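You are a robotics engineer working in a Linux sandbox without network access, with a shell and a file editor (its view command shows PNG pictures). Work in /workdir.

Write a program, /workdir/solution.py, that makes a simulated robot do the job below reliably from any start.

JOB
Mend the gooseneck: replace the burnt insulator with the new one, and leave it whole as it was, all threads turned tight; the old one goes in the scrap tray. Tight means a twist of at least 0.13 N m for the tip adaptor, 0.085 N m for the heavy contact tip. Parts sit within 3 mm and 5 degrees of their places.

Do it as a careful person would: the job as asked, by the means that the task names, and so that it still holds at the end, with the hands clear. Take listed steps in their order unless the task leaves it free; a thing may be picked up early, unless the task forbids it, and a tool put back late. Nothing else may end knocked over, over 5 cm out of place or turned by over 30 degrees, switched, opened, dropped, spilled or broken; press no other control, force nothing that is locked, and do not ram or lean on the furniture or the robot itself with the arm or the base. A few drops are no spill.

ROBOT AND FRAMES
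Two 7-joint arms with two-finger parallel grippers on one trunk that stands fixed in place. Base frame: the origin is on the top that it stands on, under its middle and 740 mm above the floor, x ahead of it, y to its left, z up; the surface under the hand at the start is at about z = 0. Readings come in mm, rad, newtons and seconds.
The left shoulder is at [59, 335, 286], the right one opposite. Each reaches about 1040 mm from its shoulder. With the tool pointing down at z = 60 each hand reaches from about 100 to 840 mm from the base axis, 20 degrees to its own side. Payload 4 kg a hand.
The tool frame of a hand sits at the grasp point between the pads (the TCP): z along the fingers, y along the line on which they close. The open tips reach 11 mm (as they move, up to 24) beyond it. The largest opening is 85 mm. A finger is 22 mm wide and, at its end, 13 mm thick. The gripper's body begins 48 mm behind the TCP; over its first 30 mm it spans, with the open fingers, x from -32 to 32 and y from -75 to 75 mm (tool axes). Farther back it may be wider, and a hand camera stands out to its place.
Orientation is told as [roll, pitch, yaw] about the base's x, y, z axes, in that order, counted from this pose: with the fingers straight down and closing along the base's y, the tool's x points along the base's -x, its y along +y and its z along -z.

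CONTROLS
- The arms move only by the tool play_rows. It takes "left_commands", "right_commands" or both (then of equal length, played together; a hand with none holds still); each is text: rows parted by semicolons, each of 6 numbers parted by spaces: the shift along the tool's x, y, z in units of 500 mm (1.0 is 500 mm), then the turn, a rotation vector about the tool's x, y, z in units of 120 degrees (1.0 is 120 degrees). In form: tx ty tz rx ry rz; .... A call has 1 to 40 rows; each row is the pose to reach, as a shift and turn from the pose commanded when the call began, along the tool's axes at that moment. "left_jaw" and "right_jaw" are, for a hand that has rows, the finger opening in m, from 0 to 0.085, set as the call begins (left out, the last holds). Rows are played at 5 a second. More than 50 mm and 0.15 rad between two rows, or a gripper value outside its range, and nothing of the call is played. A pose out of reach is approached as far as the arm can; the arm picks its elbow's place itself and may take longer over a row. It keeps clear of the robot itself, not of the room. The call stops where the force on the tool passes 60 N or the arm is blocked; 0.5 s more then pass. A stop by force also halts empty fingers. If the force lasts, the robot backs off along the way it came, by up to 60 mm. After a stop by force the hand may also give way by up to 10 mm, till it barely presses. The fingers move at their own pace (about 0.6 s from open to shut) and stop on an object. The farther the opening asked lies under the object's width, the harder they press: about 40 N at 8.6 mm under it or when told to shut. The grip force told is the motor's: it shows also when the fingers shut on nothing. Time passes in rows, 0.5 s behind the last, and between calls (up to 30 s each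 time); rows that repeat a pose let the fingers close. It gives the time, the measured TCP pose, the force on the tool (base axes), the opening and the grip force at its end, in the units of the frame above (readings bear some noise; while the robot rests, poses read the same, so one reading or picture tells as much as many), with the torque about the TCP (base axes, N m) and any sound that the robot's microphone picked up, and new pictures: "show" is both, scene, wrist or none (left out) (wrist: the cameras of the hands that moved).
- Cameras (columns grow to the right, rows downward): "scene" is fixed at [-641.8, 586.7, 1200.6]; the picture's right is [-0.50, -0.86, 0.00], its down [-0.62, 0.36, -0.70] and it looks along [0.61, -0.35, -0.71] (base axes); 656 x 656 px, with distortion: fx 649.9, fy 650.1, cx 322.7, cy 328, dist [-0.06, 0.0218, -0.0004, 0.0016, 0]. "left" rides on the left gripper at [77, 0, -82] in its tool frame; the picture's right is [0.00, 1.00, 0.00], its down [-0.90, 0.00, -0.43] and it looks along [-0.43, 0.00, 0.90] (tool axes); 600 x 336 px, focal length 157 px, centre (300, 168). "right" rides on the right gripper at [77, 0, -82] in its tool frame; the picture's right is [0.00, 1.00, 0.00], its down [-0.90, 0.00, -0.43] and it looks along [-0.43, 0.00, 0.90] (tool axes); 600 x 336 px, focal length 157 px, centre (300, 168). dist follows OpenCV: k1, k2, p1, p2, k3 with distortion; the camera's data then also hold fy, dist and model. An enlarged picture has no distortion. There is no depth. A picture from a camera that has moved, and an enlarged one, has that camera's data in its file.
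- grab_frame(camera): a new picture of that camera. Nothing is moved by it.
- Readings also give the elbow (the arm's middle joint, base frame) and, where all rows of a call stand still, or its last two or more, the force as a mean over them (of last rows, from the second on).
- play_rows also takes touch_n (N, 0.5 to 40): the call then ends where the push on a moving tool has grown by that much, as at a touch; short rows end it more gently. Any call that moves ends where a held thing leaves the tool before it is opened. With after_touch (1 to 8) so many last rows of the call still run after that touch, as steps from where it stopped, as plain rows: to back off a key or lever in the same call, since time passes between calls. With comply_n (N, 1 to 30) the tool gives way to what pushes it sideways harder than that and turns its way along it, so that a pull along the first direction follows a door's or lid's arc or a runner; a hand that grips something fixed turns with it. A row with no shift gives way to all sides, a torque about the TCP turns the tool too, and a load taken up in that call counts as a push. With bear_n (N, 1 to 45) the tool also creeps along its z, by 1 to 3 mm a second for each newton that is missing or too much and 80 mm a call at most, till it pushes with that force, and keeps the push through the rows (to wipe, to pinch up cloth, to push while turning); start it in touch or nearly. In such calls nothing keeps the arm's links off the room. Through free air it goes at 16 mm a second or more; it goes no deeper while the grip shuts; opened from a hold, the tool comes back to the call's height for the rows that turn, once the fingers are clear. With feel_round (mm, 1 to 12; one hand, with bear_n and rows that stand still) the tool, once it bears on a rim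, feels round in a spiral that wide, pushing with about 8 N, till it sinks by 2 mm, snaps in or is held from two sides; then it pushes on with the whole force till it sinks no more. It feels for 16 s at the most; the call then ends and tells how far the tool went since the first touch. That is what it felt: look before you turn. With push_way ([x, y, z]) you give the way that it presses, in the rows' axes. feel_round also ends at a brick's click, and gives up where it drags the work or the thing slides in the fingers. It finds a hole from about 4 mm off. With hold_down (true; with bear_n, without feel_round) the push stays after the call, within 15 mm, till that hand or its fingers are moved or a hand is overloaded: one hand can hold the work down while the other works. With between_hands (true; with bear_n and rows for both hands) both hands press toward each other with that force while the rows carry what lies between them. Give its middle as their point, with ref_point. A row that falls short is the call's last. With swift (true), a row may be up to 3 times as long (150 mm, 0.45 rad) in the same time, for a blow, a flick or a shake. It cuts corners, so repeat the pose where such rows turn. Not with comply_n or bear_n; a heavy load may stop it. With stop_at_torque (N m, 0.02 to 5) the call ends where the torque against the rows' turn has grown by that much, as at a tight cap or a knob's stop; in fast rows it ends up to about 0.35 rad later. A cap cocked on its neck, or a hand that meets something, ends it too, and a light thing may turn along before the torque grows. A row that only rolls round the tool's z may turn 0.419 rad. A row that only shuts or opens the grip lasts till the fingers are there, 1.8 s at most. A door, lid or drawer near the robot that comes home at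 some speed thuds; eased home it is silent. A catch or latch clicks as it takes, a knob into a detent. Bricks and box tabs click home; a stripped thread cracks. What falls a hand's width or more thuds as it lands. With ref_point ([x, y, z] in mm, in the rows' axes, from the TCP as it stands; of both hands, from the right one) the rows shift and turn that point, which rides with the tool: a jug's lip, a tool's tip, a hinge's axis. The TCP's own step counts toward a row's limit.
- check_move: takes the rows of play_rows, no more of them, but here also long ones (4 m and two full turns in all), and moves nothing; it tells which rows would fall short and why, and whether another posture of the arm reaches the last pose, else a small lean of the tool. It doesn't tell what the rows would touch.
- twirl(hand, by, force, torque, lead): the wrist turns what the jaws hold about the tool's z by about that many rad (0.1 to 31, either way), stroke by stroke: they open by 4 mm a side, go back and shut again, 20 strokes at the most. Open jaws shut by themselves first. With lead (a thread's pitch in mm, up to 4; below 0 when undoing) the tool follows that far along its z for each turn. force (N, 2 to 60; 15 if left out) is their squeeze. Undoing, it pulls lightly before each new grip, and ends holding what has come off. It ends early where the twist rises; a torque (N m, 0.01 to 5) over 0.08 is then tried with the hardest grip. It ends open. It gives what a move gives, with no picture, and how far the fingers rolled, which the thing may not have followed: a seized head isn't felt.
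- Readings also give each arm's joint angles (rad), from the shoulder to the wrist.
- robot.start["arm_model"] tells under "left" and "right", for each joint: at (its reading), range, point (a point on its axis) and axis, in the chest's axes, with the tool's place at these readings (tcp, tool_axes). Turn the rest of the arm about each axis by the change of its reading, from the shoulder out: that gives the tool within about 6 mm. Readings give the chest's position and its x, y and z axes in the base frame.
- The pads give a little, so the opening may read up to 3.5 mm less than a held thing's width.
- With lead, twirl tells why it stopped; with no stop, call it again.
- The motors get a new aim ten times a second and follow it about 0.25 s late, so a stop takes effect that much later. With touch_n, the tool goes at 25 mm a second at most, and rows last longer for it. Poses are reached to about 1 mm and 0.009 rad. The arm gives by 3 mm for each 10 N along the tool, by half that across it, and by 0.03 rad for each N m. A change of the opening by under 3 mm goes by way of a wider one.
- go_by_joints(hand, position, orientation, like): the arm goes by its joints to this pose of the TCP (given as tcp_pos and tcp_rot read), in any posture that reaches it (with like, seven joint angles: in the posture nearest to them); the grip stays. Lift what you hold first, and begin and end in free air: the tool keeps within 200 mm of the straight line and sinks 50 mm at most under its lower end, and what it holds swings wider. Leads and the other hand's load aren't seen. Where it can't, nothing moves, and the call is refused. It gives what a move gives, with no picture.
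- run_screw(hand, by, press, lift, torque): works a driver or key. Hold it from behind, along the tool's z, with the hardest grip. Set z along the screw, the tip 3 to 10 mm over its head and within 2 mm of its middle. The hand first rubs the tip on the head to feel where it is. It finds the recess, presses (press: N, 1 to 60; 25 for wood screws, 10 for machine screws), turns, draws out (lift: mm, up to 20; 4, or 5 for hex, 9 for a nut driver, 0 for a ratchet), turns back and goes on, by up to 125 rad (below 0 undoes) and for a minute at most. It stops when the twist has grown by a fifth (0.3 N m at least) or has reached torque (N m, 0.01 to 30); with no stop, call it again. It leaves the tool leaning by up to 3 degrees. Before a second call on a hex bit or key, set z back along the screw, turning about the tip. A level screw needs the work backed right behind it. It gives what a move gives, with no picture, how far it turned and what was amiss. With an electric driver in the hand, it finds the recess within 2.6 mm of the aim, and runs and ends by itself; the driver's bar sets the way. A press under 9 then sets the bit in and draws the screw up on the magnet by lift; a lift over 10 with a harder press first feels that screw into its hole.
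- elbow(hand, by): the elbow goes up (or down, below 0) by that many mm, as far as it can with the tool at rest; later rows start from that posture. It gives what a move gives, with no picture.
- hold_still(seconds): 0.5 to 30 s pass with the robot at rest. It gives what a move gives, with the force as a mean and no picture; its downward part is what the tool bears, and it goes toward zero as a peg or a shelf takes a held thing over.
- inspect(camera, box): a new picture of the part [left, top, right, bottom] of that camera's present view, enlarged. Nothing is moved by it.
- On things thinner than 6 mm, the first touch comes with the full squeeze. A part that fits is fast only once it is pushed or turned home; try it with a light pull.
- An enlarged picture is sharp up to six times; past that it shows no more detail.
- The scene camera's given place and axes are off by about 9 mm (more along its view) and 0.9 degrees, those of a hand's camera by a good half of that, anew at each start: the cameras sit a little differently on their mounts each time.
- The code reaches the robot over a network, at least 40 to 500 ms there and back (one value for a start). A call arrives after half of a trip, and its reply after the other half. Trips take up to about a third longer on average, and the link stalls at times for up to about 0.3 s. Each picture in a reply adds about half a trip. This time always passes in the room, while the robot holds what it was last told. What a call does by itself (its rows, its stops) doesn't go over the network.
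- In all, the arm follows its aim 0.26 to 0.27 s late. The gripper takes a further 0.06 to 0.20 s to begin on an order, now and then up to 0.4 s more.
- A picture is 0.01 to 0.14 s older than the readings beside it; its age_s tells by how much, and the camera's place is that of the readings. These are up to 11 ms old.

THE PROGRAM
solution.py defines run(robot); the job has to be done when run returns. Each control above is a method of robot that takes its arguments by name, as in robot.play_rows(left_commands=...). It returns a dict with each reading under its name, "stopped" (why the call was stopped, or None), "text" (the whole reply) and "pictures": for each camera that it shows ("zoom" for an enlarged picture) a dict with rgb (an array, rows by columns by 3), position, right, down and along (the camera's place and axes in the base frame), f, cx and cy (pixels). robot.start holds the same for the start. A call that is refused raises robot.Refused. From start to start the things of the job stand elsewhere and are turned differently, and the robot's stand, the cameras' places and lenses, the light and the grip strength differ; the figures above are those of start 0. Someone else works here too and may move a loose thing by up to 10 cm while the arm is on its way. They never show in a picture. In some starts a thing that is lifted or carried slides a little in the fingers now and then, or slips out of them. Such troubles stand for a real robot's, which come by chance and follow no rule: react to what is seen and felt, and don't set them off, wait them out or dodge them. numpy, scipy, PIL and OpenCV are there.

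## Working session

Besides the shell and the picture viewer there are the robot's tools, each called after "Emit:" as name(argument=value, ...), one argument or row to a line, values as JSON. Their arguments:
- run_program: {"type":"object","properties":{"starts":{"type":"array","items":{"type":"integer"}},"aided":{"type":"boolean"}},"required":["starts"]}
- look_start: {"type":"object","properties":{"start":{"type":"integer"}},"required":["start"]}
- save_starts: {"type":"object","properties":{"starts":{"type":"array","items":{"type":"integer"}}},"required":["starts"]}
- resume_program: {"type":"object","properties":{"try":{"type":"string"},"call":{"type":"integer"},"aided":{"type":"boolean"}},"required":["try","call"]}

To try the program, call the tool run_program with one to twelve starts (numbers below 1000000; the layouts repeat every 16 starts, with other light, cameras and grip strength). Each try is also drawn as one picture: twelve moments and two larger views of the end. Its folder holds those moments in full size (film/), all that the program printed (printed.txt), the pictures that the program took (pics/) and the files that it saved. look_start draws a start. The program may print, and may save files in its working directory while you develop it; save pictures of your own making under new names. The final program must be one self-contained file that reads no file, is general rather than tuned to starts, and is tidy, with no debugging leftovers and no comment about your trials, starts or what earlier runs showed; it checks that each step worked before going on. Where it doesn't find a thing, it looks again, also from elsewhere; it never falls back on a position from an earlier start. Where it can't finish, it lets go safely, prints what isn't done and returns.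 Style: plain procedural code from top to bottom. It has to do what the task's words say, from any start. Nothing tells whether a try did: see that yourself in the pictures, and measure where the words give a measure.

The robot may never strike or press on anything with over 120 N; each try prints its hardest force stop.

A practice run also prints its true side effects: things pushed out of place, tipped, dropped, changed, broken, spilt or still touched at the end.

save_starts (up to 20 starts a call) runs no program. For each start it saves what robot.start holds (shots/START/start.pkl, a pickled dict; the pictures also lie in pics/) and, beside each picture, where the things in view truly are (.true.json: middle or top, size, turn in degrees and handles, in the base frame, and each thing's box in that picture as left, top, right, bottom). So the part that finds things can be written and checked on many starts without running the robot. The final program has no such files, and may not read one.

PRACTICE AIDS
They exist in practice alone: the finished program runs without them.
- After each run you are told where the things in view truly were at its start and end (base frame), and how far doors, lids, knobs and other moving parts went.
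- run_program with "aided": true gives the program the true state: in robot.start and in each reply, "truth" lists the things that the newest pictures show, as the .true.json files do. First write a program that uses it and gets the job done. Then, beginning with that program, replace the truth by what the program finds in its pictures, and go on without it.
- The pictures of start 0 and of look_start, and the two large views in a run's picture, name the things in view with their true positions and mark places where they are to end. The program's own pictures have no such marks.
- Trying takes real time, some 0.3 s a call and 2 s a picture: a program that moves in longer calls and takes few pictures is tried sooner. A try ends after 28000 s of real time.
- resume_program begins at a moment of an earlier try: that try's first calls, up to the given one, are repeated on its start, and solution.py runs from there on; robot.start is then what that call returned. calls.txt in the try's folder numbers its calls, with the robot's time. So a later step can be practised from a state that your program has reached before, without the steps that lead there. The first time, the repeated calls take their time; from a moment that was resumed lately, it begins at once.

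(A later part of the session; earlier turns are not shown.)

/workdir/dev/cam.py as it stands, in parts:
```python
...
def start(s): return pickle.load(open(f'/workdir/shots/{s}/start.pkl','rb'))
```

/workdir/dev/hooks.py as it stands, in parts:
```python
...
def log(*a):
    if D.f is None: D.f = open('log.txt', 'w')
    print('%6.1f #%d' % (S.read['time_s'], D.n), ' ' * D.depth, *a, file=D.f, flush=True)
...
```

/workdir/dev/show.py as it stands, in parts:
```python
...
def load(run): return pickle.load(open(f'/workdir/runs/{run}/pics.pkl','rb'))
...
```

```bash
cd /workdir && ls runs/024_start3 && grep -vE "^ *[0-9.]+ #[0-9]+ +\. [lr] " runs/024_start3/log.txt | cut -c1-190 | head -220
```

```text
bare.npy
calls.txt
film
film.png
log.txt
pics
pics.pkl
printed.txt
solution.py
   0.0 #0  > find_the_gooseneck
  26.4 #18   = find_gooseneck [6] -> [215.   290.     3.85] T([210.0, 292.0, 165.0] tilt 0 yaw -135.0 @18)
  26.4 #18  > measure_the_gooseneck
  26.4 #18    > rest left
  39.6 #21   = go right [17] -> [215.   290.   245.     2.73   0.  ]
  39.6 #21   > align_camera right nozzle
  41.8 #23    = go right [2] -> [215.   290.   290.     2.73   0.  ]
  41.8 #24    = refine _ nozzle _ [2] -> 0.96 mid [214.  294.5 165. ] [0. 0.] T([210.0, 292.0, 165.0] tilt 0 yaw -135.0 @24)
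  46.4 #27    = go right [2] -> [214.   294.5  290.     3.73   0.  ]
  46.4 #28    = refine _ nozzle _ [2] -> 0.82 mid [210.25 296.25 165.  ] [0. 0.] T([210.0, 292.0, 165.0] tilt 0 yaw -135.0 @28)
  52.5 #31    = go right [2] -> [210.25 296.25 265.     1.73   0.  ]
  52.5 #32    = refine _ nozzle _ [2] -> 0.81 mid [215.   289.75 165.  ] [0. 0.] T([210.0, 292.0, 165.0] tilt 0 yaw -135.0 @32)
  58.7 #35    = go right [2] -> [215.   289.75 245.     3.73   0.  ]
  58.7 #36    = refine _ nozzle _ [2] -> 0.70 mid [210.75 296.75 165.  ] [0. 0.] T([210.0, 292.0, 165.0] tilt 0 yaw -135.0 @36)
  62.8 #38    = go right [2] -> [210.75 296.75 245.     2.73   0.  ]
  62.8 #39    = refine _ nozzle _ [2] -> 0.92 mid [214.75 294.5  165.  ] [0. 0.] T([210.0, 292.0, 165.0] tilt 0 yaw -135.0 @39)
  62.8 #39    = calibrate [5] nozzle [5] -> ((array([210.47, 291.66, 125.  ,   0.  ,   0.  ]), np.float64(0.2008363352025315)), array([ 4.62,  2.71, -2.17,  3.35, -2.72, -2.37]))
  62.8 #39    = refine _ nozzle _ [2] -> 0.98 mid [210.22 291.66 165.  ] [0. 0.] T([210.0, 292.0, 165.0] tilt 0 yaw -135.0 @39)
  62.8 #39    = refine _ nozzle _ [2] -> 0.89 mid [210.47 291.66 165.  ] [0. 0.] T([210.0, 292.0, 165.0] tilt 0 yaw -135.0 @39)
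  62.8 #39    = refine _ nozzle _ [2] -> 0.91 mid [210.47 291.66 165.  ] [0. 0.] T([210.0, 292.0, 165.0] tilt 0 yaw -135.0 @39)
  62.8 #39    = refine _ nozzle _ [2] -> 0.81 mid [210.47 291.66 165.  ] [0. 0.] T([210.0, 292.0, 165.0] tilt 0 yaw -135.0 @39)
  62.8 #39    = refine _ nozzle _ [2] -> 0.97 mid [210.47 291.66 165.  ] [0. 0.] T([210.0, 292.0, 165.0] tilt 0 yaw -135.0 @39)
  62.8 #39    = calibrate [5] nozzle [5] -> ((array([210.44, 291.68, 125.  ,   0.  ,   0.  ]), np.float64(0.15497233261326818)), array([ 4.48,  2.58, -2.42,  2.75, -1.97, -1.45]))
  62.8 #39   = find_gooseneck [9] [215.   290.     3.85] -> [210.   295.     3.93] T([210.0, 292.0, 165.0] tilt 0 yaw -135.0 @39)
  62.8 #41   = wrist_limit right -1 -> 20.0
  62.8 #42    . check right hand would fall short: row 22, 23, 24, 25, 26, 27, 28, 29, 30, 31, 32 (row 22: the arm would meet the other arm; short by 1.0 mm and 0.14 rad; another posture of 
  62.8 #43   = wrist_limit right 1 -> 240.0
  62.8 #43   = find_tray [9] -> [175.  70.   1.] T([173.0, 74.0, 13.0] tilt 0 yaw -122.0 @39)
  62.8 #43   = find_leaflet [9] -> [520.   310.     3.66] T([565.0, 223.0, 133.0] tilt 0 yaw -150.0 @39)
  62.8 #43  > take_off nozzle
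  62.8 #43   > grab nozzle right True
  69.8 #45    = go right [17] 55 46 -> [210.44 291.68 190.     2.73   0.  ]
  69.8 #46    = refine _ nozzle _ [1] 1.0 -> 0.97 mid [210.44 291.68 165.  ] [0. 0.] T([210.0, 292.0, 165.0] tilt 0 yaw -135.0 @46)
  76.5 #49    = lower right [210.44 291.68 190.     2.73   0.  ] 0 4 -> 0.0
  80.9 #51   > set_down right right
  90.3 #53    = go right [6] 35 -> [354.95 265.07  64.7    5.31   0.  ]
  95.9 #55    = lower right [354.95 265.07  64.7    5.31   0.  ] 4 2.5 -> -0.0
  95.9 #55    > release right [355. 265.   0.   0.   0.]
  99.0 #58     = refine _ nozzle _ [2] 1.0 -> 0.85 mid [355.  269.5  40. ] [0. 0.] T([355.0, 270.0, 40.0] tilt 0 yaw 12.0 @58)
  99.0 #58  > take_off guard
  99.0 #58   > grab guard right True
 103.2 #60    = go right [17] 55 38.6 -> [210.44 291.68 197.5    5.18   0.  ]
 103.2 #61    = refine _ guard _ [1] 1.0 -> 0.60 mid [210.44 291.68 178.25] [0. 0.] T([209.0, 291.0, 178.0] tilt 1 yaw -135.0 @61)
 109.9 #64    = lower right [210.44 291.68 197.75   5.18   0.  ] 0 4 -> 1.3
 113.8 #66   > set_down right right
 113.8 #66    = go right [0] 35 -> None
 113.8 #66    = go right [0] 35 -> None
 119.3 #68    = go right [6] 35 -> [292.9   68.21  27.85   6.99   0.  ]
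 124.8 #70    = lower right [292.9   68.21  27.85   6.99   0.  ] 4 2.5 -> 0.6
 124.8 #70    > release right [295.  70.   0.   0.   0.]
 128.2 #73     = refine _ guard _ [2] 1.0 -> 0.91 mid [296.    69.25   7.  ] [0. 0.] T([296.0, 70.0, 7.0] tilt 0 yaw -30.0 @73)
 128.2 #73  > loosen_adaptor
 132.9 #75   = go right [6] 55 36.4 -> [210.44 291.68 198.     7.07   0.  ]
 132.9 #76   = refine _ head _ [1] 1.0 -> 0.65 mid [210.44 291.68 182.5 ] [0. 0.] T([210.0, 292.0, 182.0] tilt 0 yaw -135.0 @76)
 148.2 #79   = lower right [210.44 291.68 166.  ] 0 4 -> -1.6
 157.2 #84  > take_off head
 157.2 #84   > grab head right True
 159.7 #86    = go right [5] 55 36.4 -> [210.44 291.68 198.     2.36   0.  ]
 159.7 #87    = refine _ head _ [1] 1.0 -> 0.63 mid [210.44 291.68 182.5 ] [0. 0.] T([210.0, 292.0, 182.0] tilt 0 yaw -105.0 @87)
 166.6 #90    = lower right [210.44 291.68 198.     2.36   0.  ] 0 4 -> -0.9
 168.1 #91    > unscrew right
 264.3 #123   > set_down right right
 264.3 #124     . check right hand would fall short: row 2, 3, 4, 5, 6, 7, 8, 9, 10, 11 (row 2: the arm would meet the other arm; short by 8.0 mm and 0.0 rad; another posture of the arm reac
 264.3 #125     . check right hand would fall short: row 2, 3, 4, 5, 6, 7, 8, 9, 10, 11 (row 2: the arm would meet the other arm; short by 8.0 mm and 0.0 rad; another posture of the arm reac
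 264.3 #126     . check right hand would fall short: row 2, 3, 4, 5, 6, 7, 8, 9, 10, 11, 12, 13, 14, 15, 16, 17, 18, 19, 20 (row 2: the arm would meet the other arm; short by 8.0 mm and 0.0 
 264.3 #127     . check right hand would fall short: row 2, 3, 4, 5, 6, 7, 8, 9, 10, 11, 12, 13, 14, 15, 16, 17, 18, 19, 20 (row 2: the arm would meet the other arm; short by 8.0 mm and 0.0 
 264.3 #128     . check right hand would fall short: row 2, 3, 4, 5, 6, 7, 8, 9, 10, 11 (row 2: the arm would meet the other arm; short by 10.0 mm and 0.017 rad; another posture of the arm r
 264.3 #129     . check right hand would fall short: row 2, 3, 4, 5, 6, 7, 8, 9, 10, 11 (row 2: the arm would meet the other arm; short by 10.0 mm and 0.017 rad; another posture of the arm r
 264.3 #130     . check right hand would fall short: row 2, 3, 4, 5, 6, 7, 8, 9, 10, 11, 12, 13, 14, 15, 16, 17, 18, 19, 20 (row 2: the arm would meet the other arm; short by 8.0 mm and 0.01
 264.3 #131     . check right hand would fall short: row 2, 3, 4, 5, 6, 7, 8, 9, 10, 11, 12, 13, 14, 15, 16, 17, 18, 19, 20 (row 2: the arm would meet the other arm; short by 8.0 mm and 0.01
 264.3 #132     . check right hand would fall short: row 2, 3, 4, 5, 6, 7, 8, 9, 10, 11 (row 2: the arm would meet the other arm; short by 5.0 mm and 0.017 rad; another posture of the arm re
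 264.3 #133     . check right hand would fall short: row 2, 3, 4, 5, 6, 7, 8, 9, 10, 11 (row 2: the arm would meet the other arm; short by 5.0 mm and 0.017 rad; another posture of the arm re
 264.3 #134     . check right hand would fall short: row 2, 3, 4, 5, 6, 7, 8, 9, 10, 11, 12, 13, 14, 15, 16, 17, 18, 19, 20 (row 2: the arm would meet the other arm; short by 7.0 mm and 0.0 
 264.3 #135     . check right hand would fall short: row 2, 3, 4, 5, 6, 7, 8, 9, 10, 11, 12, 13, 14, 15, 16, 17, 18, 19, 20 (row 2: the arm would meet the other arm; short by 7.0 mm and 0.0 
 264.3 #136     . check right hand would fall short: row 2, 3, 4, 5, 6, 7, 8, 9, 10, 11 (row 2: the arm would meet the other arm; short by 12.0 mm and 0.035 rad; another posture of the arm r
 264.3 #137     . check right hand would fall short: row 2, 3, 4, 5, 6, 7, 8, 9, 10, 11 (row 2: the arm would meet the other arm; short by 11.0 mm and 0.035 rad; another posture of the arm r
 264.3 #138     . check right hand would fall short: row 2, 3, 4, 5, 6, 7, 8, 9, 10, 11, 12, 13, 14, 15, 16, 17, 18, 19, 20, 21 (row 2: the arm would meet the other arm; short by 9.0 mm and 
 264.3 #139     . check right hand would fall short: row 2, 3, 4, 5, 6, 7, 8, 9, 10, 11, 12, 13, 14, 15, 16, 17, 18, 19, 20 (row 2: the arm would meet the other arm; short by 9.0 mm and 0.01
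 264.3 #140     . check right hand would fall short: row 3, 4, 5, 6, 7, 8, 9, 10, 11 (row 3: the arm would meet the other arm; short by 31.0 mm and 0.105 rad; another posture of the arm reac
 264.3 #141     . check right hand would fall short: row 3, 4, 5, 6, 7, 8, 9, 10, 11 (row 3: the arm would meet the other arm; short by 30.0 mm and 0.105 rad; another posture of the arm reac
 264.3 #142     . check right hand would fall short: row 2, 3, 4, 5, 6, 7, 8, 9, 10, 11, 12, 13, 14, 15, 16, 17, 18, 19, 20 (row 2: the arm would meet the other arm; short by 6.0 mm and 0.0 
 264.3 #143     . check right hand would fall short: row 2, 3, 4, 5, 6, 7, 8, 9, 10, 11, 12, 13, 14, 15, 16, 17, 18, 19, 20 (row 2: the arm would meet the other arm; short by 6.0 mm and 0.0 
 264.3 #144     . check right hand would fall short: row 2, 3, 4, 5, 6, 7, 8, 9, 10, 11 (row 2: the arm would meet the other arm; short by 13.0 mm and 0.052 rad; another posture of the arm r
 264.3 #145     . check right hand would fall short: row 2, 3, 4, 5, 6, 7, 8, 9, 10, 11 (row 2: the arm would meet the other arm; short by 13.0 mm and 0.052 rad; another posture of the arm r
 264.3 #146     . check right hand would fall short: row 2, 3, 4, 5, 6, 7, 8, 9, 10, 11, 12, 13, 14, 15, 16, 17, 18, 19, 20, 21 (row 2: the arm would meet the other arm; short by 9.0 mm and 
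 264.3 #147     . check right hand would fall short: row 2, 3, 4, 5, 6, 7, 8, 9, 10, 11, 12, 13, 14, 15, 16, 17, 18, 19, 20 (row 2: the arm would meet the other arm; short by 9.0 mm and 0.01
 264.3 #147    = go right [6] 35 -> None
 264.3 #148     . check right hand would fall short: row 2, 3, 4, 5, 6, 7, 8, 9, 10 (row 2: the arm would meet the other arm; short by 8.0 mm and 0.0 rad; another posture of the arm reaches 
 264.3 #149     . check right hand would fall short: row 2, 3, 4, 5, 6, 7, 8, 9, 10, 11 (row 2: the arm would meet the other arm; short by 4.0 mm and 0.0 rad; another posture of the arm reac
 264.3 #150     . check right hand would fall short: row 2, 3, 4, 5, 6, 7, 8, 9, 10, 11, 12, 13, 14, 15, 16, 17, 18, 19 (row 2: the arm would meet the other arm; short by 8.0 mm and 0.017 ra
 264.3 #151     . check right hand would fall short: row 2, 3, 4, 5, 6, 7, 8, 9, 10, 11, 12, 13, 14, 15, 16, 17, 18, 19 (row 2: the arm would meet the other arm; short by 8.0 mm and 0.017 ra
 264.3 #152     . check right hand would fall short: row 2, 3, 4, 5, 6, 7, 8, 9, 10 (row 2: the arm would meet the other arm; short by 4.0 mm and 0.0 rad; another posture of the arm reaches 
 264.3 #153     . check right hand would fall short: row 3, 4, 5, 6, 7, 8, 9, 10, 11 (row 3: the arm would meet the other arm; short by 27.0 mm and 0.035 rad; another posture of the arm reac
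 264.3 #154     . check right hand would fall short: row 2, 3, 4, 5, 6, 7, 8, 9, 10, 11, 12, 13, 14, 15, 16, 17, 18, 19 (row 2: the arm would meet the other arm; short by 8.0 mm and 0.0 rad;
 264.3 #155     . check right hand would fall short: row 2, 3, 4, 5, 6, 7, 8, 9, 10, 11, 12, 13, 14, 15, 16, 17, 18, 19 (row 2: the arm would meet the other arm; short by 8.0 mm and 0.0 rad;
 264.3 #156     . check right hand would fall short: row 2, 3, 4, 5, 6, 7, 8, 9, 10 (row 2: the arm would meet the other arm; short by 11.0 mm and 0.035 rad; another posture of the arm reach
 264.3 #157     . check right hand would fall short: row 2, 3, 4, 5, 6, 7, 8, 9, 10, 11 (row 2: the arm would meet the other arm; short by 6.0 mm and 0.017 rad; another posture of the arm re
 264.3 #158     . check right hand would fall short: row 2, 3, 4, 5, 6, 7, 8, 9, 10, 11, 12, 13, 14, 15, 16, 17, 18, 19 (row 2: the arm would meet the other arm; short by 9.0 mm and 0.017 ra
 264.3 #159     . check right hand would fall short: row 2, 3, 4, 5, 6, 7, 8, 9, 10, 11, 12, 13, 14, 15, 16, 17, 18, 19 (row 2: the arm would meet the other arm; short by 9.0 mm and 0.017 ra
 264.3 #160     . check right hand would fall short: row 3, 4, 5, 6, 7, 8, 9, 10 (row 3: the arm would meet the other arm; short by 30.0 mm and 0.087 rad; another posture of the arm reaches 
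 264.3 #161     . check right hand would fall short: row 3, 4, 5, 6, 7, 8, 9, 10, 11 (row 3: the arm would meet the other arm; short by 20.0 mm and 0.07 rad; another posture of the arm reach
 264.3 #162     . check right hand would fall short: row 2, 3, 4, 5, 6, 7, 8, 9, 10, 11, 12, 13, 14, 15, 16, 17, 18, 19 (row 2: the arm would meet the other arm; short by 7.0 mm and 0.0 rad;
 264.3 #163     . check right hand would fall short: row 2, 3, 4, 5, 6, 7, 8, 9, 10, 11, 12, 13, 14, 15, 16, 17, 18, 19 (row 2: the arm would meet the other arm; short by 7.0 mm and 0.0 rad;
 264.3 #164     . check right hand would fall short: row 2, 3, 4, 5, 6, 7, 8, 9, 10, 11 (row 2: the arm would meet the other arm; short by 8.0 mm and 0.035 rad; another posture of the arm re
 264.3 #165     . check right hand would fall short: row 2, 3, 4, 5, 6, 7, 8, 9, 10, 11, 12 (row 2: the arm would meet the other arm; short by 4.0 mm and 0.017 rad; another posture of the ar
 264.3 #166     . check right hand would fall short: row 2, 3, 4, 5, 6, 7, 8, 9, 10, 11, 12, 13, 14, 15, 16, 17, 18, 19 (row 2: the arm would meet the other arm; short by 9.0 mm and 0.017 ra
 264.3 #167     . check right hand would fall short: row 2, 3, 4, 5, 6, 7, 8, 9, 10, 11, 12, 13, 14, 15, 16, 17, 18, 19 (row 2: the arm would meet the other arm; short by 9.0 mm and 0.017 ra
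 264.3 #168     . check right hand would fall short: row 3, 4, 5, 6, 7, 8, 9, 10, 11 (row 3: the arm would meet the other arm; short by 8.0 mm and 0.035 rad; another posture of the arm reach
 264.3 #169     . check right hand would fall short: row 4, 5, 6, 7, 8, 9, 10, 11, 12 (row 4: the arm would meet the other arm; short by 17.0 mm and 0.087 rad; another posture of the arm rea
 264.3 #170     . check right hand would fall short: row 2, 3, 4, 5, 6, 7, 8, 9, 10, 11, 12, 13, 14, 15, 16, 17, 18, 19, 20 (row 2: the arm would meet the other arm; short by 7.0 mm and 0.0 
 264.3 #171     . check right hand would fall short: row 2, 3, 4, 5, 6, 7, 8, 9, 10, 11, 12, 13, 14, 15, 16, 17, 18, 19, 20 (row 2: the arm would meet the other arm; short by 6.0 mm and 0.0 
 264.3 #171    = go right [6] 35 -> None
 264.3 #172     . check right hand would fall short: row 2, 3, 4, 5, 6, 7, 8, 9, 10, 11 (row 2: the arm would meet the other arm; short by 12.0 mm and 0.0 rad; another posture of the arm rea
 264.3 #173     . check right hand would fall short: row 2, 3, 4, 5, 6, 7, 8, 9, 10, 11 (row 2: the arm would meet the other arm; short by 12.0 mm and 0.0 rad; another posture of the arm rea
 264.3 #174     . check right hand would fall short: row 2, 3, 4, 5, 6, 7, 8, 9, 10, 11, 12, 13, 14, 15, 16, 17, 18, 19, 20, 21 (row 2: the arm would meet the other arm; short by 8.0 mm and 
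< truncated lines 125-141 >
...would fall short: row 2, 3, 4, 5, 6, 7, 8, 9, 10, 11, 12, 13, 14, 15, 16, 17, 18, 19, 20, 21 (row 2: the arm would meet the other arm; short by 7.0 mm and 
 264.3 #192     . check right hand would fall short: row 2, 3, 4, 5, 6, 7, 8, 9, 10, 11 (row 2: the arm would meet the other arm; short by 17.0 mm and 0.07 rad; another posture of the arm re
 264.3 #193     . check right hand would fall short: row 2, 3, 4, 5, 6, 7, 8, 9, 10, 11 (row 2: the arm would meet the other arm; short by 17.0 mm and 0.07 rad; another posture of the arm re
 264.3 #194     . check right hand would fall short: row 2, 3, 4, 5, 6, 7, 8, 9, 10, 11, 12, 13, 14, 15, 16, 17, 18, 19, 20, 21 (row 2: the arm would meet the other arm; short by 11.0 mm and
 264.3 #195     . check right hand would fall short: row 2, 3, 4, 5, 6, 7, 8, 9, 10, 11, 12, 13, 14, 15, 16, 17, 18, 19, 20, 21 (row 2: the arm would meet the other arm; short by 11.0 mm and
 264.3 #195    = go right [6] 35 -> None
 264.3 #196     . check right hand would fall short: row 3, 4, 5, 6, 7, 8, 9, 10, 11, 12 (row 3: the arm would meet the other arm; short by 31.0 mm and 0.122 rad; another posture of the arm 
 264.3 #197     . check right hand would fall short: row 3, 4, 5, 6, 7, 8, 9, 10, 11, 12 (row 3: the arm would meet the other arm; short by 30.0 mm and 0.122 rad; another posture of the arm 
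 264.3 #198     . check right hand would fall short: row 2, 3, 4, 5, 6, 7, 8, 9, 10, 11, 12, 13, 14, 15, 16, 17, 18, 19, 20, 21, 22 (row 2: the arm would meet the other arm; short by 4.0 mm 
 264.3 #199     . check right hand would fall short: row 2, 3, 4, 5, 6, 7, 8, 9, 10, 11, 12, 13, 14, 15, 16, 17, 18, 19, 20, 21, 22 (row 2: the arm would meet the other arm; short by 4.0 mm 
 264.3 #200     . check right hand would fall short: row 3, 4, 5, 6, 7, 8, 9, 10, 11, 12, 13, 14 (row 3: the arm would meet the other arm; short by 10.0 mm and 0.052 rad; another posture of 
 264.3 #201     . check right hand would fall short: row 3, 4, 5, 6, 7, 8, 9, 10, 11, 12, 13, 14 (row 3: the arm would meet the other arm; short by 10.0 mm and 0.052 rad; another posture of 
 264.3 #202     . check right hand would fall short: row 3, 4, 5, 6, 7, 8, 9, 10, 11, 12, 13, 14, 15, 16, 17, 18, 19, 20, 21, 22, 23, 24, 25 (row 3: the arm would meet the other arm; short b
 264.3 #203     . check right hand would fall short: row 3, 4, 5, 6, 7, 8, 9, 10, 11, 12, 13, 14, 15, 16, 17, 18, 19, 20, 21, 22, 23, 24, 25 (row 3: the arm would meet the other arm; short b
 264.3 #204     . check right hand would fall short: row 4, 5, 6, 7, 8, 9, 10, 11, 12, 13, 14, 15, 16, 17, 18, 19, 20 (row 4: joint 4, 6 at its end (1 is at the shoulder); short by 31.0 mm a
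 264.3 #205     . check right hand would fall short: row 4, 5, 6, 7, 8, 9, 10, 11, 12, 13, 14, 15, 16, 17, 18, 19, 20, 21, 22, 23, 24, 25, 26, 27, 28, 29, 30 (row 4: joint 4, 6 at its end (1
 264.3 #206     . check right hand would fall short: row 4, 5 (row 4: joint 4, 6 at its end (1 is at the shoulder); short by 31.0 mm and 0.0 rad; another posture of the arm reaches the last 
 264.3 #207     . check right hand would fall short: row 4, 5, 6, 7, 8, 9, 10, 11, 12, 13, 14, 15, 16, 17, 18, 19, 20 (row 4: joint 4, 6 at its end (1 is at the shoulder); short by 31.0 mm a
 264.3 #208     . check right hand would fall short: row 4, 5, 6, 7, 8, 9, 10, 11, 12, 13, 14, 15, 16, 17, 18, 19, 20, 21, 22, 23, 24, 25, 26, 27, 28, 29, 30 (row 4: joint 4, 6 at its end (1
 264.3 #209     . check right hand would fall short: row 4, 5 (row 4: joint 4, 6 at its end (1 is at the shoulder); short by 31.0 mm and 0.0 rad; another posture of the arm reaches the last 
 264.3 #210     . check right hand would fall short: row 4, 5, 6, 7, 8, 9, 10, 11, 12, 13, 14, 15, 16, 17, 18, 19, 20 (row 4: joint 4, 6 at its end (1 is at the shoulder); short by 31.0 mm a
 264.3 #211     . check right hand would fall short: row 4, 5, 6, 7, 8, 9, 10, 11, 12, 13, 14, 15, 16, 17, 18, 19, 20, 21, 22, 23, 24, 25, 26, 27, 28, 29, 30 (row 4: joint 4, 6 at its end (1
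 264.3 #212     . check right hand would fall short: row 4, 5 (row 4: joint 4, 6 at its end (1 is at the shoulder); short by 31.0 mm and 0.0 rad; another posture of the arm reaches the last 
 264.3 #213     . check right hand would fall short: row 4, 5, 7, 8, 9, 10, 11, 12, 13, 14, 15, 16, 17, 18, 19, 20, 21, 22, 23, 24, 25, 26, 27, 28, 29, 30 (row 4: joint 4, 6 at its end (1 is
 264.3 #214     . check right hand would fall short: row 3, 4, 5, 6, 7, 8, 9, 10, 11, 12, 13, 14, 15, 16, 17, 18, 19 (row 3: joint 4, 6 at its end (1 is at the shoulder); short by 40.0 mm an
 264.3 #215     . check right hand would fall short: row 3, 4, 5 (row 3: joint 4, 6 at its end (1 is at the shoulder); short by 32.0 mm and 0.07 rad; another posture of the arm reaches the l
 264.3 #215    = go right [6] 35 -> None
 264.3 #216     . check right hand would fall short: row 2, 3, 4, 5, 6, 7, 8, 9, 10 (row 2: the arm would meet the other arm; short by 11.0 mm and 0.0 rad; another posture of the arm reaches
 264.3 #217     . check right hand would fall short: row 2, 3, 4, 5, 6, 7, 8, 9, 10 (row 2: the arm would meet the other arm; short by 13.0 mm and 0.0 rad; another posture of the arm reaches
 264.3 #218     . check right hand would fall short: row 2, 3, 4, 5, 6, 7, 8, 9, 10, 11, 12, 13, 14, 15, 16, 17, 18, 19, 20 (row 2: the arm would meet the other arm; short by 10.0 mm and 0.0
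 264.3 #219     . check right hand would fall short: row 2, 3, 4, 5, 6, 7, 8, 9, 10, 11, 12, 13, 14, 15, 16, 17, 18, 19, 20 (row 2: the arm would meet the other arm; short by 10.0 mm and 0.0
 264.3 #220     . check right hand would fall short: row 2, 3, 4, 5, 6, 7, 8, 9, 10 (row 2: the arm would meet the other arm; short by 16.0 mm and 0.017 rad; another posture of the arm reach
 264.3 #221     . check right hand would fall short: row 2, 3, 4, 5, 6, 7, 8, 9, 10, 11 (row 2: the arm would meet the other arm; short by 12.0 mm and 0.017 rad; another posture of the arm r
 264.3 #222     . check right hand would fall short: row 2, 3, 4, 5, 6, 7, 8, 9, 10, 11, 12, 13, 14, 15, 16, 17, 18, 19, 20 (row 2: the arm would meet the other arm; short by 10.0 mm and 0.0
 264.3 #223     . check right hand would fall short: row 2, 3, 4, 5, 6, 7, 8, 9, 10, 11, 12, 13, 14, 15, 16, 17, 18, 19, 20 (row 2: the arm would meet the other arm; short by 10.0 mm and 0.0
 264.3 #224     . check right hand would fall short: row 2, 3, 4, 5, 6, 7, 8, 9, 10 (row 2: the arm would meet the other arm; short by 8.0 mm and 0.017 rad; another posture of the arm reache
 264.3 #225     . check right hand would fall short: row 2, 3, 4, 5, 6, 7, 8, 9, 10 (row 2: the arm would meet the other arm; short by 10.0 mm and 0.017 rad; another posture of the arm reach
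 264.3 #226     . check right hand would fall short: row 2, 3, 4, 5, 6, 7, 8, 9, 10, 11, 12, 13, 14, 15, 16, 17, 18, 19, 20 (row 2: the arm would meet the other arm; short by 8.0 mm and 0.0 
 264.3 #227     . check right hand would fall short: row 2, 3, 4, 5, 6, 7, 8, 9, 10, 11, 12, 13, 14, 15, 16, 17, 18, 19, 20 (row 2: the arm would meet the other arm; short by 8.0 mm and 0.0 
 264.3 #228     . check right hand would fall short: row 2, 3, 4, 5, 6, 7, 8, 9, 10 (row 2: the arm would meet the other arm; short by 17.0 mm and 0.052 rad; another posture of the arm reach
 264.3 #229     . check right hand would fall short: row 2, 3, 4, 5, 6, 7, 8, 9, 10, 11 (row 2: the arm would meet the other arm; short by 13.0 mm and 0.035 rad; another posture of the arm r
 264.3 #230     . check right hand would fall short: row 2, 3, 4, 5, 6, 7, 8, 9, 10, 11, 12, 13, 14, 15, 16, 17, 18, 19, 20 (row 2: the arm would meet the other arm; short by 11.0 mm and 0.0
 264.3 #231     . check right hand would fall short: row 2, 3, 4, 5, 6, 7, 8, 9, 10, 11, 12, 13, 14, 15, 16, 17, 18, 19, 20 (row 2: the arm would meet the other arm; short by 11.0 mm and 0.0
 264.3 #232     . check right hand would fall short: row 2, 3, 4, 5, 6, 7, 8, 9, 10 (row 2: the arm would meet the other arm; short by 4.0 mm and 0.017 rad; another posture of the arm reache
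 264.3 #233     . check right hand would fall short: row 2, 3, 4, 5, 6, 7, 8, 9, 10 (row 2: the arm would meet the other arm; short by 6.0 mm and 0.017 rad; another posture of the arm reache
 264.3 #234     . check right hand would fall short: row 2, 3, 4, 5, 6, 7, 8, 9, 10, 11, 12, 13, 14, 15, 16, 17, 18, 19, 20 (row 2: the arm would meet the other arm; short by 8.0 mm and 0.0 
 264.3 #235     . check right hand would fall short: row 2, 3, 4, 5, 6, 7, 8, 9, 10, 11, 12, 13, 14, 15, 16, 17, 18, 19, 20 (row 2: the arm would meet the other arm; short by 7.0 mm and 0.0 
 264.3 #236     . check right hand would fall short: row 2, 3, 4, 5, 6, 7, 8, 9, 10, 11 (row 2: the arm would meet the other arm; short by 13.0 mm and 0.07 rad; another posture of the arm re
 264.3 #237     . check right hand would fall short: row 2, 3, 4, 5, 6, 7, 8, 9, 10, 11, 12 (row 2: the arm would meet the other arm; short by 10.0 mm and 0.052 rad; another posture of the a
 264.3 #238     . check right hand would fall short: row 2, 3, 4, 5, 6, 7, 8, 9, 10, 11, 12, 13, 14, 15, 16, 17, 18, 19, 20 (row 2: the arm would meet the other arm; short by 11.0 mm and 0.0
 264.3 #239     . check right hand would fall short: row 2, 3, 4, 5, 6, 7, 8, 9, 10, 11, 12, 13, 14, 15, 16, 17, 18, 19, 20 (row 2: the arm would meet the other arm; short by 11.0 mm and 0.0
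 264.3 #239    = go right [6] 35 -> None
 264.3 #240     . check right hand would fall short: row 2, 3, 4, 5, 6, 7, 8, 9, 10, 11 (row 2: the arm would meet the other arm; short by 7.0 mm and 0.0 rad; another posture of the arm reac
 264.3 #241     . check right hand would fall short: row 2, 3, 4, 5, 6, 7, 8, 9, 10, 11 (row 2: the arm would meet the other arm; short by 5.0 mm and 0.0 rad; another posture of the arm reac
 264.3 #242     . check right hand would fall short: row 2, 3, 4, 5, 6, 7, 8, 9, 10, 11, 12, 13, 14, 15, 16, 17, 18, 19, 20 (row 2: the arm would meet the other arm; short by 7.0 mm and 0.0 
 264.3 #243     . check right hand would fall short: row 2, 3, 4, 5, 6, 7, 8, 9, 10, 11, 12, 13, 14, 15, 16, 17, 18, 19, 20 (row 2: the arm would meet the other arm; short by 7.0 mm and 0.0 
 264.3 #244     . check right hand would fall short: row 2, 3, 4, 5, 6, 7, 8, 9, 10, 11 (row 2: the arm would meet the other arm; short by 8.0 mm and 0.0 rad; another posture of the arm reac
 264.3 #245     . check right hand would fall short: row 2, 3, 4, 5, 6, 7, 8, 9, 10, 11 (row 2: the arm would meet the other arm; short by 8.0 mm and 0.0 rad; another posture of the arm reac
 264.3 #246     . check right hand would fall short: row 2, 3, 4, 5, 6, 7, 8, 9, 10, 11, 12, 13, 14, 15, 16, 17, 18, 19, 20 (row 2: the arm would meet the other arm; short by 8.0 mm and 0.01
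 264.3 #247     . check right hand would fall short: row 2, 3, 4, 5, 6, 7, 8, 9, 10, 11, 12, 13, 14, 15, 16, 17, 18, 19, 20 (row 2: the arm would meet the other arm; short by 8.0 mm and 0.01
 264.3 #248     . check right hand would fall short: row 3, 4, 5, 6, 7, 8, 9, 10, 11 (row 3: the arm would meet the other arm; short by 35.0 mm and 0.07 rad; another posture of the arm reach
 264.3 #249     . check right hand would fall short: row 3, 4, 5, 6, 7, 8, 9, 10, 11 (row 3: the arm would meet the other arm; short by 34.0 mm and 0.07 rad; another posture of the arm reach
 264.3 #250     . check right hand would fall short: row 2, 3, 4, 5, 6, 7, 8, 9, 10, 11, 12, 13, 14, 15, 16, 17, 18, 19, 20 (row 2: the arm would meet the other arm; short by 7.0 mm and 0.0 
 264.3 #251     . check right hand would fall short: row 2, 3, 4, 5, 6, 7, 8, 9, 10, 11, 12, 13, 14, 15, 16, 17, 18, 19, 20 (row 2: the arm would meet the other arm; short by 7.0 mm and 0.0 
 264.3 #252     . check right hand would fall short: row 2, 3, 4, 5, 6, 7, 8, 9, 10, 11 (row 2: the arm would meet the other arm; short by 11.0 mm and 0.017 rad; another posture of the arm r
 264.3 #253     . check right hand would fall short: row 2, 3, 4, 5, 6, 7, 8, 9, 10, 11 (row 2: the arm would meet the other arm; short by 11.0 mm and 0.017 rad; another posture of the arm r
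 264.3 #254     . check right hand would fall short: row 2, 3, 4, 5, 6, 7, 8, 9, 10, 11, 12, 13, 14, 15, 16, 17, 18, 19, 20 (row 2: the arm would meet the other arm; short by 8.0 mm and 0.01
 264.3 #255     . check right hand would fall short: row 2, 3, 4, 5, 6, 7, 8, 9, 10, 11, 12, 13, 14, 15, 16, 17, 18, 19, 20 (row 2: the arm would meet the other arm; short by 8.0 mm and 0.01
 264.3 #256     . check right hand would fall short: row 3, 4, 5, 6, 7, 8, 9, 10, 11 (row 3: the arm would meet the other arm; short by 30.0 mm and 0.105 rad; another posture of the arm reac
 264.3 #257     . check right hand would fall short: row 3, 4, 5, 6, 7, 8, 9, 10, 11 (row 3: the arm would meet the other arm; short by 28.0 mm and 0.087 rad; another posture of the arm reac
 264.3 #258     . check right hand would fall short: row 2, 3, 4, 5, 6, 7, 8, 9, 10, 11, 12, 13, 14, 15, 16, 17, 18, 19, 20 (row 2: the arm would meet the other arm; short by 5.0 mm and 0.0 
 264.3 #259     . check right hand would fall short: row 2, 3, 4, 5, 6, 7, 8, 9, 10, 11, 12, 13, 14, 15, 16, 17, 18, 19, 20 (row 2: the arm would meet the other arm; short by 5.0 mm and 0.0 
 264.3 #260     . check right hand would fall short: row 3, 4, 5, 6, 7, 8, 9, 10, 11, 12 (row 3: the arm would meet the other arm; short by 9.0 mm and 0.052 rad; another posture of the arm r
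 264.3 #261     . check right hand would fall short: row 3, 4, 5, 6, 7, 8, 9, 10, 11, 12 (row 3: the arm would meet the other arm; short by 9.0 mm and 0.052 rad; another posture of the arm r
 264.3 #262     . check right hand would fall short: row 2, 3, 4, 5, 6, 7, 8, 9, 10, 11, 12, 13, 14, 15, 16, 17, 18, 19, 20, 21, 22, 23 (row 2: the arm would meet the other arm; short by 3.0
 264.3 #263     . check right hand would fall short: row 2, 3, 4, 5, 6, 7, 8, 9, 10, 11, 12, 13, 14, 15, 16, 17, 18, 19, 20, 21, 22, 23 (row 2: the arm would meet the other arm; short by 3.0
 264.3 #263    = go right [6] 35 -> None
 325.4 #265    = go right [6] 35 -> [368.85   5.72  67.99   5.72   0.  ]
 330.8 #267    = lower right [368.85   5.72  67.99   5.72   0.  ] 4 2.5 -> 4.3
 330.8 #267    > release right [370.   5.   0.   0.   0.]
 333.7 #269     SETBACK the right arm was held up
 333.7 #269  > back_off
 337.2 #271  > take_off head
 337.2 #271  > scrap_burnt_insulator
 337.2 #271   > grab burnt insulator right False
 337.2 #272     . check right hand would fall short: row 19, 20 (row 19: the arm would meet the other arm; short by 14.0 mm and 0.0 rad; no clear posture reaches the last pose from here; it 
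 343.6 #274    = go right [17] 55 39.0 -> [210.44 291.68 151.5    5.53   0.  ]
 343.6 #275    = refine _ burnt insulator _ [1] 1.0 -> 0.77 mid [210.44 291.68 132.25] [0. 0.] T([210.0, 292.0, 133.0] tilt 0 yaw -135.0 @275)
 350.5 #278    = lower right [210.44 291.68 151.5    5.53   0.  ] 0 4 -> -2.0
```

```bash
cd /workdir && python3 - <<'E'
import pickle
s=pickle.load(open('shots/3/start.pkl','rb'))
for k,v in s.items():
    if k not in('pictures','text'): print(k,v)
E
cat runs/024_start3/printed.txt; grep -n "leant\|blocked" runs/024_start*/log.txt | cut -c1-330
```

```text
stopped None
time_s 0.0
left_tcp_pos [309.8, 339.9, 439.5]
left_tcp_rot [0.0, 0.0, 0.0]
left_force [0.0, 0.4, -0.3]
left_moment [-0.05, -0.02, 0.02]
left_grip_width 85.3
left_grasp_force 0.0
left_joint angles [-1.438, -0.305, -0.92, 1.545, -0.248, 1.778, -2.653]
left_elbow [34.0, 201.9, 685.8]
right_tcp_pos [373.0, 48.9, 413.1]
right_tcp_rot [0.0, 0.0, 0.0]
right_force [0.6, -0.6, 1.0]
right_moment [-0.01, -0.04, -0.03]
right_grip_width 85.4
right_grasp_force 0.1
right_joint angles [0.867, 0.449, -0.019, 0.937, 0.009, 1.756, 2.258]
right_elbow [185.5, -195.9, 665.5]
chest position [-0.1, -0.0, 285.9]
chest axes [[1.0, 0.0, 0.0], [0.0, 1.0, 0.0], [0.0, 0.0, 1.0]]
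arm_model {'left': {'at': [-1.43833, -0.30508, -0.92031, 1.54531, -0.24696, 1.77849, -2.65273], 'range': [[-3.05433, 3.05433], [-2.19911, 2.19911], [-3.05433, 3.05433], [0.03491, 2.53073], [-3.05433, 3.05433], [-2.04204, 2.04204], [-3.05433, 3.05433]], 'point': [[60.0, 330.0, -128.3], [54.7, 330.7, 0.0], [40.0, 268.9, 200.7], [34.8, 200.9, 399.8], [218.1, 291.4, 441.3], [309.7, 340.0, 463.1], [309.8, 339.8, 295.7]], 'axis': [[0.0, 0.0, -1.0], [-0.9912, 0.1322, 0.0], [-0.0397, -0.2978, 0.9538], [-0.5, 0.8324, 0.2391], [0.8638, 0.4596, 0.2063], [-0.4697, 0.8828, -0.0002], [0.0001, -0.0002, -1.0]], 'slides': [False, False, False, False, False, False, False], 'tcp': [309.8, 339.8, 153.6], 'tool_axes': [[-1.0, -0.0001, -0.0001], [-0.0001, 1.0, -0.0002], [0.0001, -0.0002, -1.0]]}, 'right': {'at': [0.86795, 0.44907, -0.01885, 0.93742, 0.00838, 1.75493, 2.25811], 'range': [[-3.05433, 3.05433], [-2.19911, 2.19911], [-3.05433, 3.05433], [0.03491, 2.53073], [-3.05433, 3.05433], [-2.04204, 2.04204], [-3.05433, 3.05433]], 'point': [[60.0, -330.0, -128.3], [64.1, -333.5, 0.0], [128.0, -267.9, 189.6], [182.1, -194.2, 379.1], [307.2, -31.8, 417.4], [373.1, 48.8, 436.8], [373.0, 49.0, 269.3]], 'axis': [[0.0, 0.0, 1.0], [-0.763, 0.6464, 0.0], [-0.2806, -0.3312, -0.9008], [-0.7739, 0.6333, 0.0082], [-0.6238, -0.7598, -0.1833], [-0.7729, 0.6345, 0.0], [-0.0001, -0.0001, 1.0]], 'slides': [False, False, False, False, False, False, False], 'tcp': [373.0, 49.0, 127.3], 'tool_axes': [[-1.0, 0.0, -0.0001], [0.0, 1.0, 0.0001], [0.0001, 0.0001, -1.0]]}}
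Setback: the right arm was held up
The gooseneck is mended.
runs/024_start3/log.txt:290: 325.4 #265     . r [366.2   7.3 105.9] [ 0.   -0.01 -0.55] F [0.1, -1.5, -1.4] Mz 0.02 w 12.1  ['the right upper arm leant on something, up to 22 N']
runs/024_start3/log.txt:292: 326.7 #266     . r [367.4   8.1 107.2] [ 0.   -0.01 -0.55] F [0.0, 0.4, -1.8] Mz 0.01 w 12.1  ['the right upper arm leant on something, up to 35 N', 'hardest press of base, trunk or arm so far: 35 N']
runs/024_start3/log.txt:293: 330.8 #267     . r [373.2   7.2  72.3] [ 0.01 -0.01 -0.55] F [-0.2, 0.6, -0.3] Mz 0.01 w 12.1 {'touch_n': 3} ['the right upper arm leant on something, up to 57 N', 'hardest press of base, trunk or arm so far: 57 N']
runs/024_start3/log.txt:296: 332.3 #268     . r [371.6   6.4  69.2] [ 0.01 -0.01 -0.56] F [0.4, 0.7, 0.2] Mz -0.01 w 36.9 {'right_jaw': 0.0364} ['the right upper arm leant on something, up to 47 N', 'hardest press of base, trunk or arm so far: 57 N']
runs/024_start3/log.txt:297: 333.7 #269     . r [362.8   9.6  81.9] [ 0.    0.   -0.54] F [0.1, -0.3, 0.7] Mz 0.02 w 36.9  ['the right upper arm leant on something, up to 53 N', 'hardest press of base, trunk or arm so far: 57 N', 'stopped in row 3 (right hand): the arm was blocked (upper arm on something outside); the commanded 
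runs/024_start3/log.txt:300: 335.4 #270   . r [364.2   9.4  82.2] [-0.01  0.   -0.54] F [0.2, -0.4, 0.4] Mz 0.0 w 45.6 {'right_jaw': 0.046} ['the right upper arm leant on something, up to 10 N', 'hardest press of base, trunk or arm so far: 57 N']
runs/024_start3/log.txt:301: 337.2 #271   . r [362.7   8.6 153. ] [-0.01  0.   -0.54] F [0.0, -0.1, 0.6] Mz -0.03 w 45.6  ['the right upper arm leant on something, up to 8 N', 'hardest press of base, trunk or arm so far: 57 N']
```

```bash
cd /workdir && cat > dev/lg <<'E'
#!/bin/sh
# lg RUN [grep-pattern-for-start] : steps only
grep -vE "^ *[0-9.]+ #[0-9]+ +\. " /workdir/runs/$1/log.txt | cut -c1-${2:-170}
E
chmod +x dev/lg
for r in 024_start1 024_start3 023_start2; do echo == $r; awk '/put_on nozzle/{p=1} p' runs/$r/log.txt | grep -v "\. check" | tail -n 16 | head -n 11 | cut -c1-330; done; grep -n "pop" runs/024_start3/log.txt | cut -c1-200
```

```text
== 024_start1
 574.3 #332    . l [ 106.7 -204.7  290. ] [0.   0.   2.02] F [-0.4, -0.4, -1.1] Mz 0.01 w 27.9  
 574.3 #332   = go left [17] 95 -> [ 107.85 -205.05  192.3     2.02    0.  ]
 575.4 #333    . l [ 108.9 -205.5  289.6] [0.   0.   2.02] F [0.1, 0.4, -0.7] Mz 0.03 w 27.9  
 583.4 #334    . l [ 109.  -204.6  207. ] [0.   0.   2.02] F [-1.3, 0.1, -0.9] Mz 0.0 w 27.9 {'touch_n': 3} ['TOUCH']
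 583.4 #334   = lower left [ 107.85 -205.05  192.3     2.02    0.  ] 3 2.5 -> 14.7
 592.0 #335   . l [ 108.1 -205.6  193.5] [-0.    0.    2.02] F [-0.5, -0.6, 2.6] Mz 0.0 w 27.9 {'feel_round': 4, 'bear_n': 10} ["left hand out of reach, approached as far as the arm can: row 3 (row 3: the arm would meet the robot's body; short by 0.0 mm and 0.0 rad)", 'the left tool went since the first touch: [-0.5, -0.5, -13.2
 592.9 #336   . l [ 108.1 -205.6  193.5] [-0.    0.    2.02] F [-0.4, 0.2, 2.6] Mz 0.03 w 27.9 {'bear_n': 10} ["left hand out of reach, approached as far as the arm can: row 1 (row 1: the arm would meet the robot's body; short by 0.0 mm and 0.0 rad)"]
 592.9 #336   > release left [ 107.58 -204.49  125.      0.      0.  ]
 595.2 #337    . l [ 108.2 -205.5  191.9] [-0.    0.    2.02] F [-0.2, -0.5, -0.1] Mz 0.01 w 45.8 {'left_jaw': 0.046} 
 597.0 #338    . l [ 108.5 -205.3  247.4] [-0.    0.    2.02] F [-0.2, -0.4, 0.5] Mz -0.01 w 45.8  
 597.0 #339    = refine _ nozzle _ [1] 1.0 -> 0.77 mid [ 107.58 -204.49  166.  ] [0. 0.] T([108.0, -205.0, 166.0] tilt 0 yaw 90.0 @339)
== 024_start3
 644.1 #400    . r [355.4 272.   94.6] [-0.   -0.   -0.62] F [-0.4, 0.1, -2.0] Mz 0.02 w 27.3  ['hardest press of base, trunk or arm so far: 57 N']
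 649.0 #402    . r [211.6 294.1 272.6] [-0.    0.   -0.75] F [0.4, 0.6, -1.4] Mz 0.0 w 27.3  ['hardest press of base, trunk or arm so far: 57 N']
 649.0 #402   = go right [17] 95 -> [209.68 292.38 184.1    5.53  -0.  ]
 650.5 #403    . r [209.1 292.3 272. ] [ 0.   -0.01 -0.75] F [-0.1, 0.8, -1.8] Mz 0.03 w 27.3  ['hardest press of base, trunk or arm so far: 57 N']
 659.0 #404    . r [209.1 292.5 185.3] [ 0.   -0.01 -0.75] F [0.1, 0.5, 0.2] Mz -0.01 w 27.3 {'touch_n': 3} ['hardest press of base, trunk or arm so far: 57 N', 'TOUCH']
 659.0 #404   = lower right [209.68 292.38 184.1    5.53  -0.  ] 3 2.5 -> 1.2
 661.9 #405   . r [209.6 292.4 183.8] [ 0.   -0.01 -0.75] F [-0.2, -1.4, 9.1] Mz 0.01 w 27.3 {'bear_n': 10} ['heard: snap', 'hardest press of base, trunk or arm so far: 57 N']
 661.9 #405   > release right [210.44 291.68 125.     0.     0.  ]
 663.6 #406    . r [209.6 292.4 183.6] [ 0.   -0.01 -0.75] F [-0.4, -0.4, 0.6] Mz -0.01 w 46.3 {'right_jaw': 0.046} ['hardest press of base, trunk or arm so far: 57 N']
 665.5 #407    . r [208.2 293.5 234. ] [ 0.   -0.01 -0.75] F [-0.3, 0.1, 0.0] Mz -0.04 w 46.3  ['hardest press of base, trunk or arm so far: 57 N']
 665.5 #408    = refine _ nozzle _ [1] 1.0 -> 0.86 mid [210.44 291.68 164.5 ] [0. 0.] T([210.0, 292.0, 165.0] tilt 0 yaw 5.0 @408)
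== 023_start2
2027.6 #1684    . l [ 158.3 -155.6  285.3] [0.   0.   2.48] F [1.0, -0.9, -1.3] Mz 0.0 w 27.6  
2027.6 #1684   = go left [17] 95 -> [ 157.75 -155.64  190.1     2.48    0.  ]
2028.7 #1685    . l [ 157.2 -155.8  285.1] [0.   0.   2.48] F [0.3, 0.8, -1.1] Mz 0.01 w 27.6  
2036.2 #1686    . l [ 157.5 -156.   205.2] [0.   0.   2.48] F [1.5, 0.8, -0.1] Mz -0.01 w 27.6 {'touch_n': 3} ['TOUCH']
2036.2 #1686   = lower left [ 157.75 -155.64  190.1     2.48    0.  ] 3 2.5 -> 15.1
2039.2 #1687   . l [ 158.2 -155.2  190.2] [0.   0.   2.48] F [0.5, -0.4, 0.1] Mz 0.03 w 27.6 {'feel_round': 4, 'bear_n': 10} ['the left tool went since the first touch: [0.8, 0.7, -14.5]', 'heard: snap', 'stopped in row 3 (left hand): it sank and bears again, or is held from two sides; the commanded pose is now the measured one'
2041.9 #1688   . l [ 158.2 -155.2  190.2] [0.   0.   2.48] F [0.0, 3.0, 8.5] Mz 0.03 w 27.6 {'bear_n': 10} 
2041.9 #1688   > release left [ 157.68 -155.58  125.      0.      0.  ]
2043.5 #1689    . l [ 158.2 -155.1  190.1] [0.   0.   2.48] F [0.1, 0.1, 0.7] Mz 0.05 w 46.1 {'left_jaw': 0.046} 
2045.2 #1690    . l [ 158.3 -154.6  240.7] [0.   0.   2.48] F [-0.1, -0.1, -0.6] Mz -0.02 w 46.1  
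2045.2 #1691    = refine _ nozzle _ [1] 1.0 -> 0.82 mid [ 157.68 -155.58  164.25] [0. 0.] T([158.0, -155.0, 165.0] tilt 0 yaw 133.0 @1691)
52:  78.0 #50    . r [210.1 291.  189.7] [-0.    0.    2.73] F [0.0, 0.8, 0.5] Mz 0.02 w 27.7 {'right_jaw': 0.0} ['heard: pop']
```

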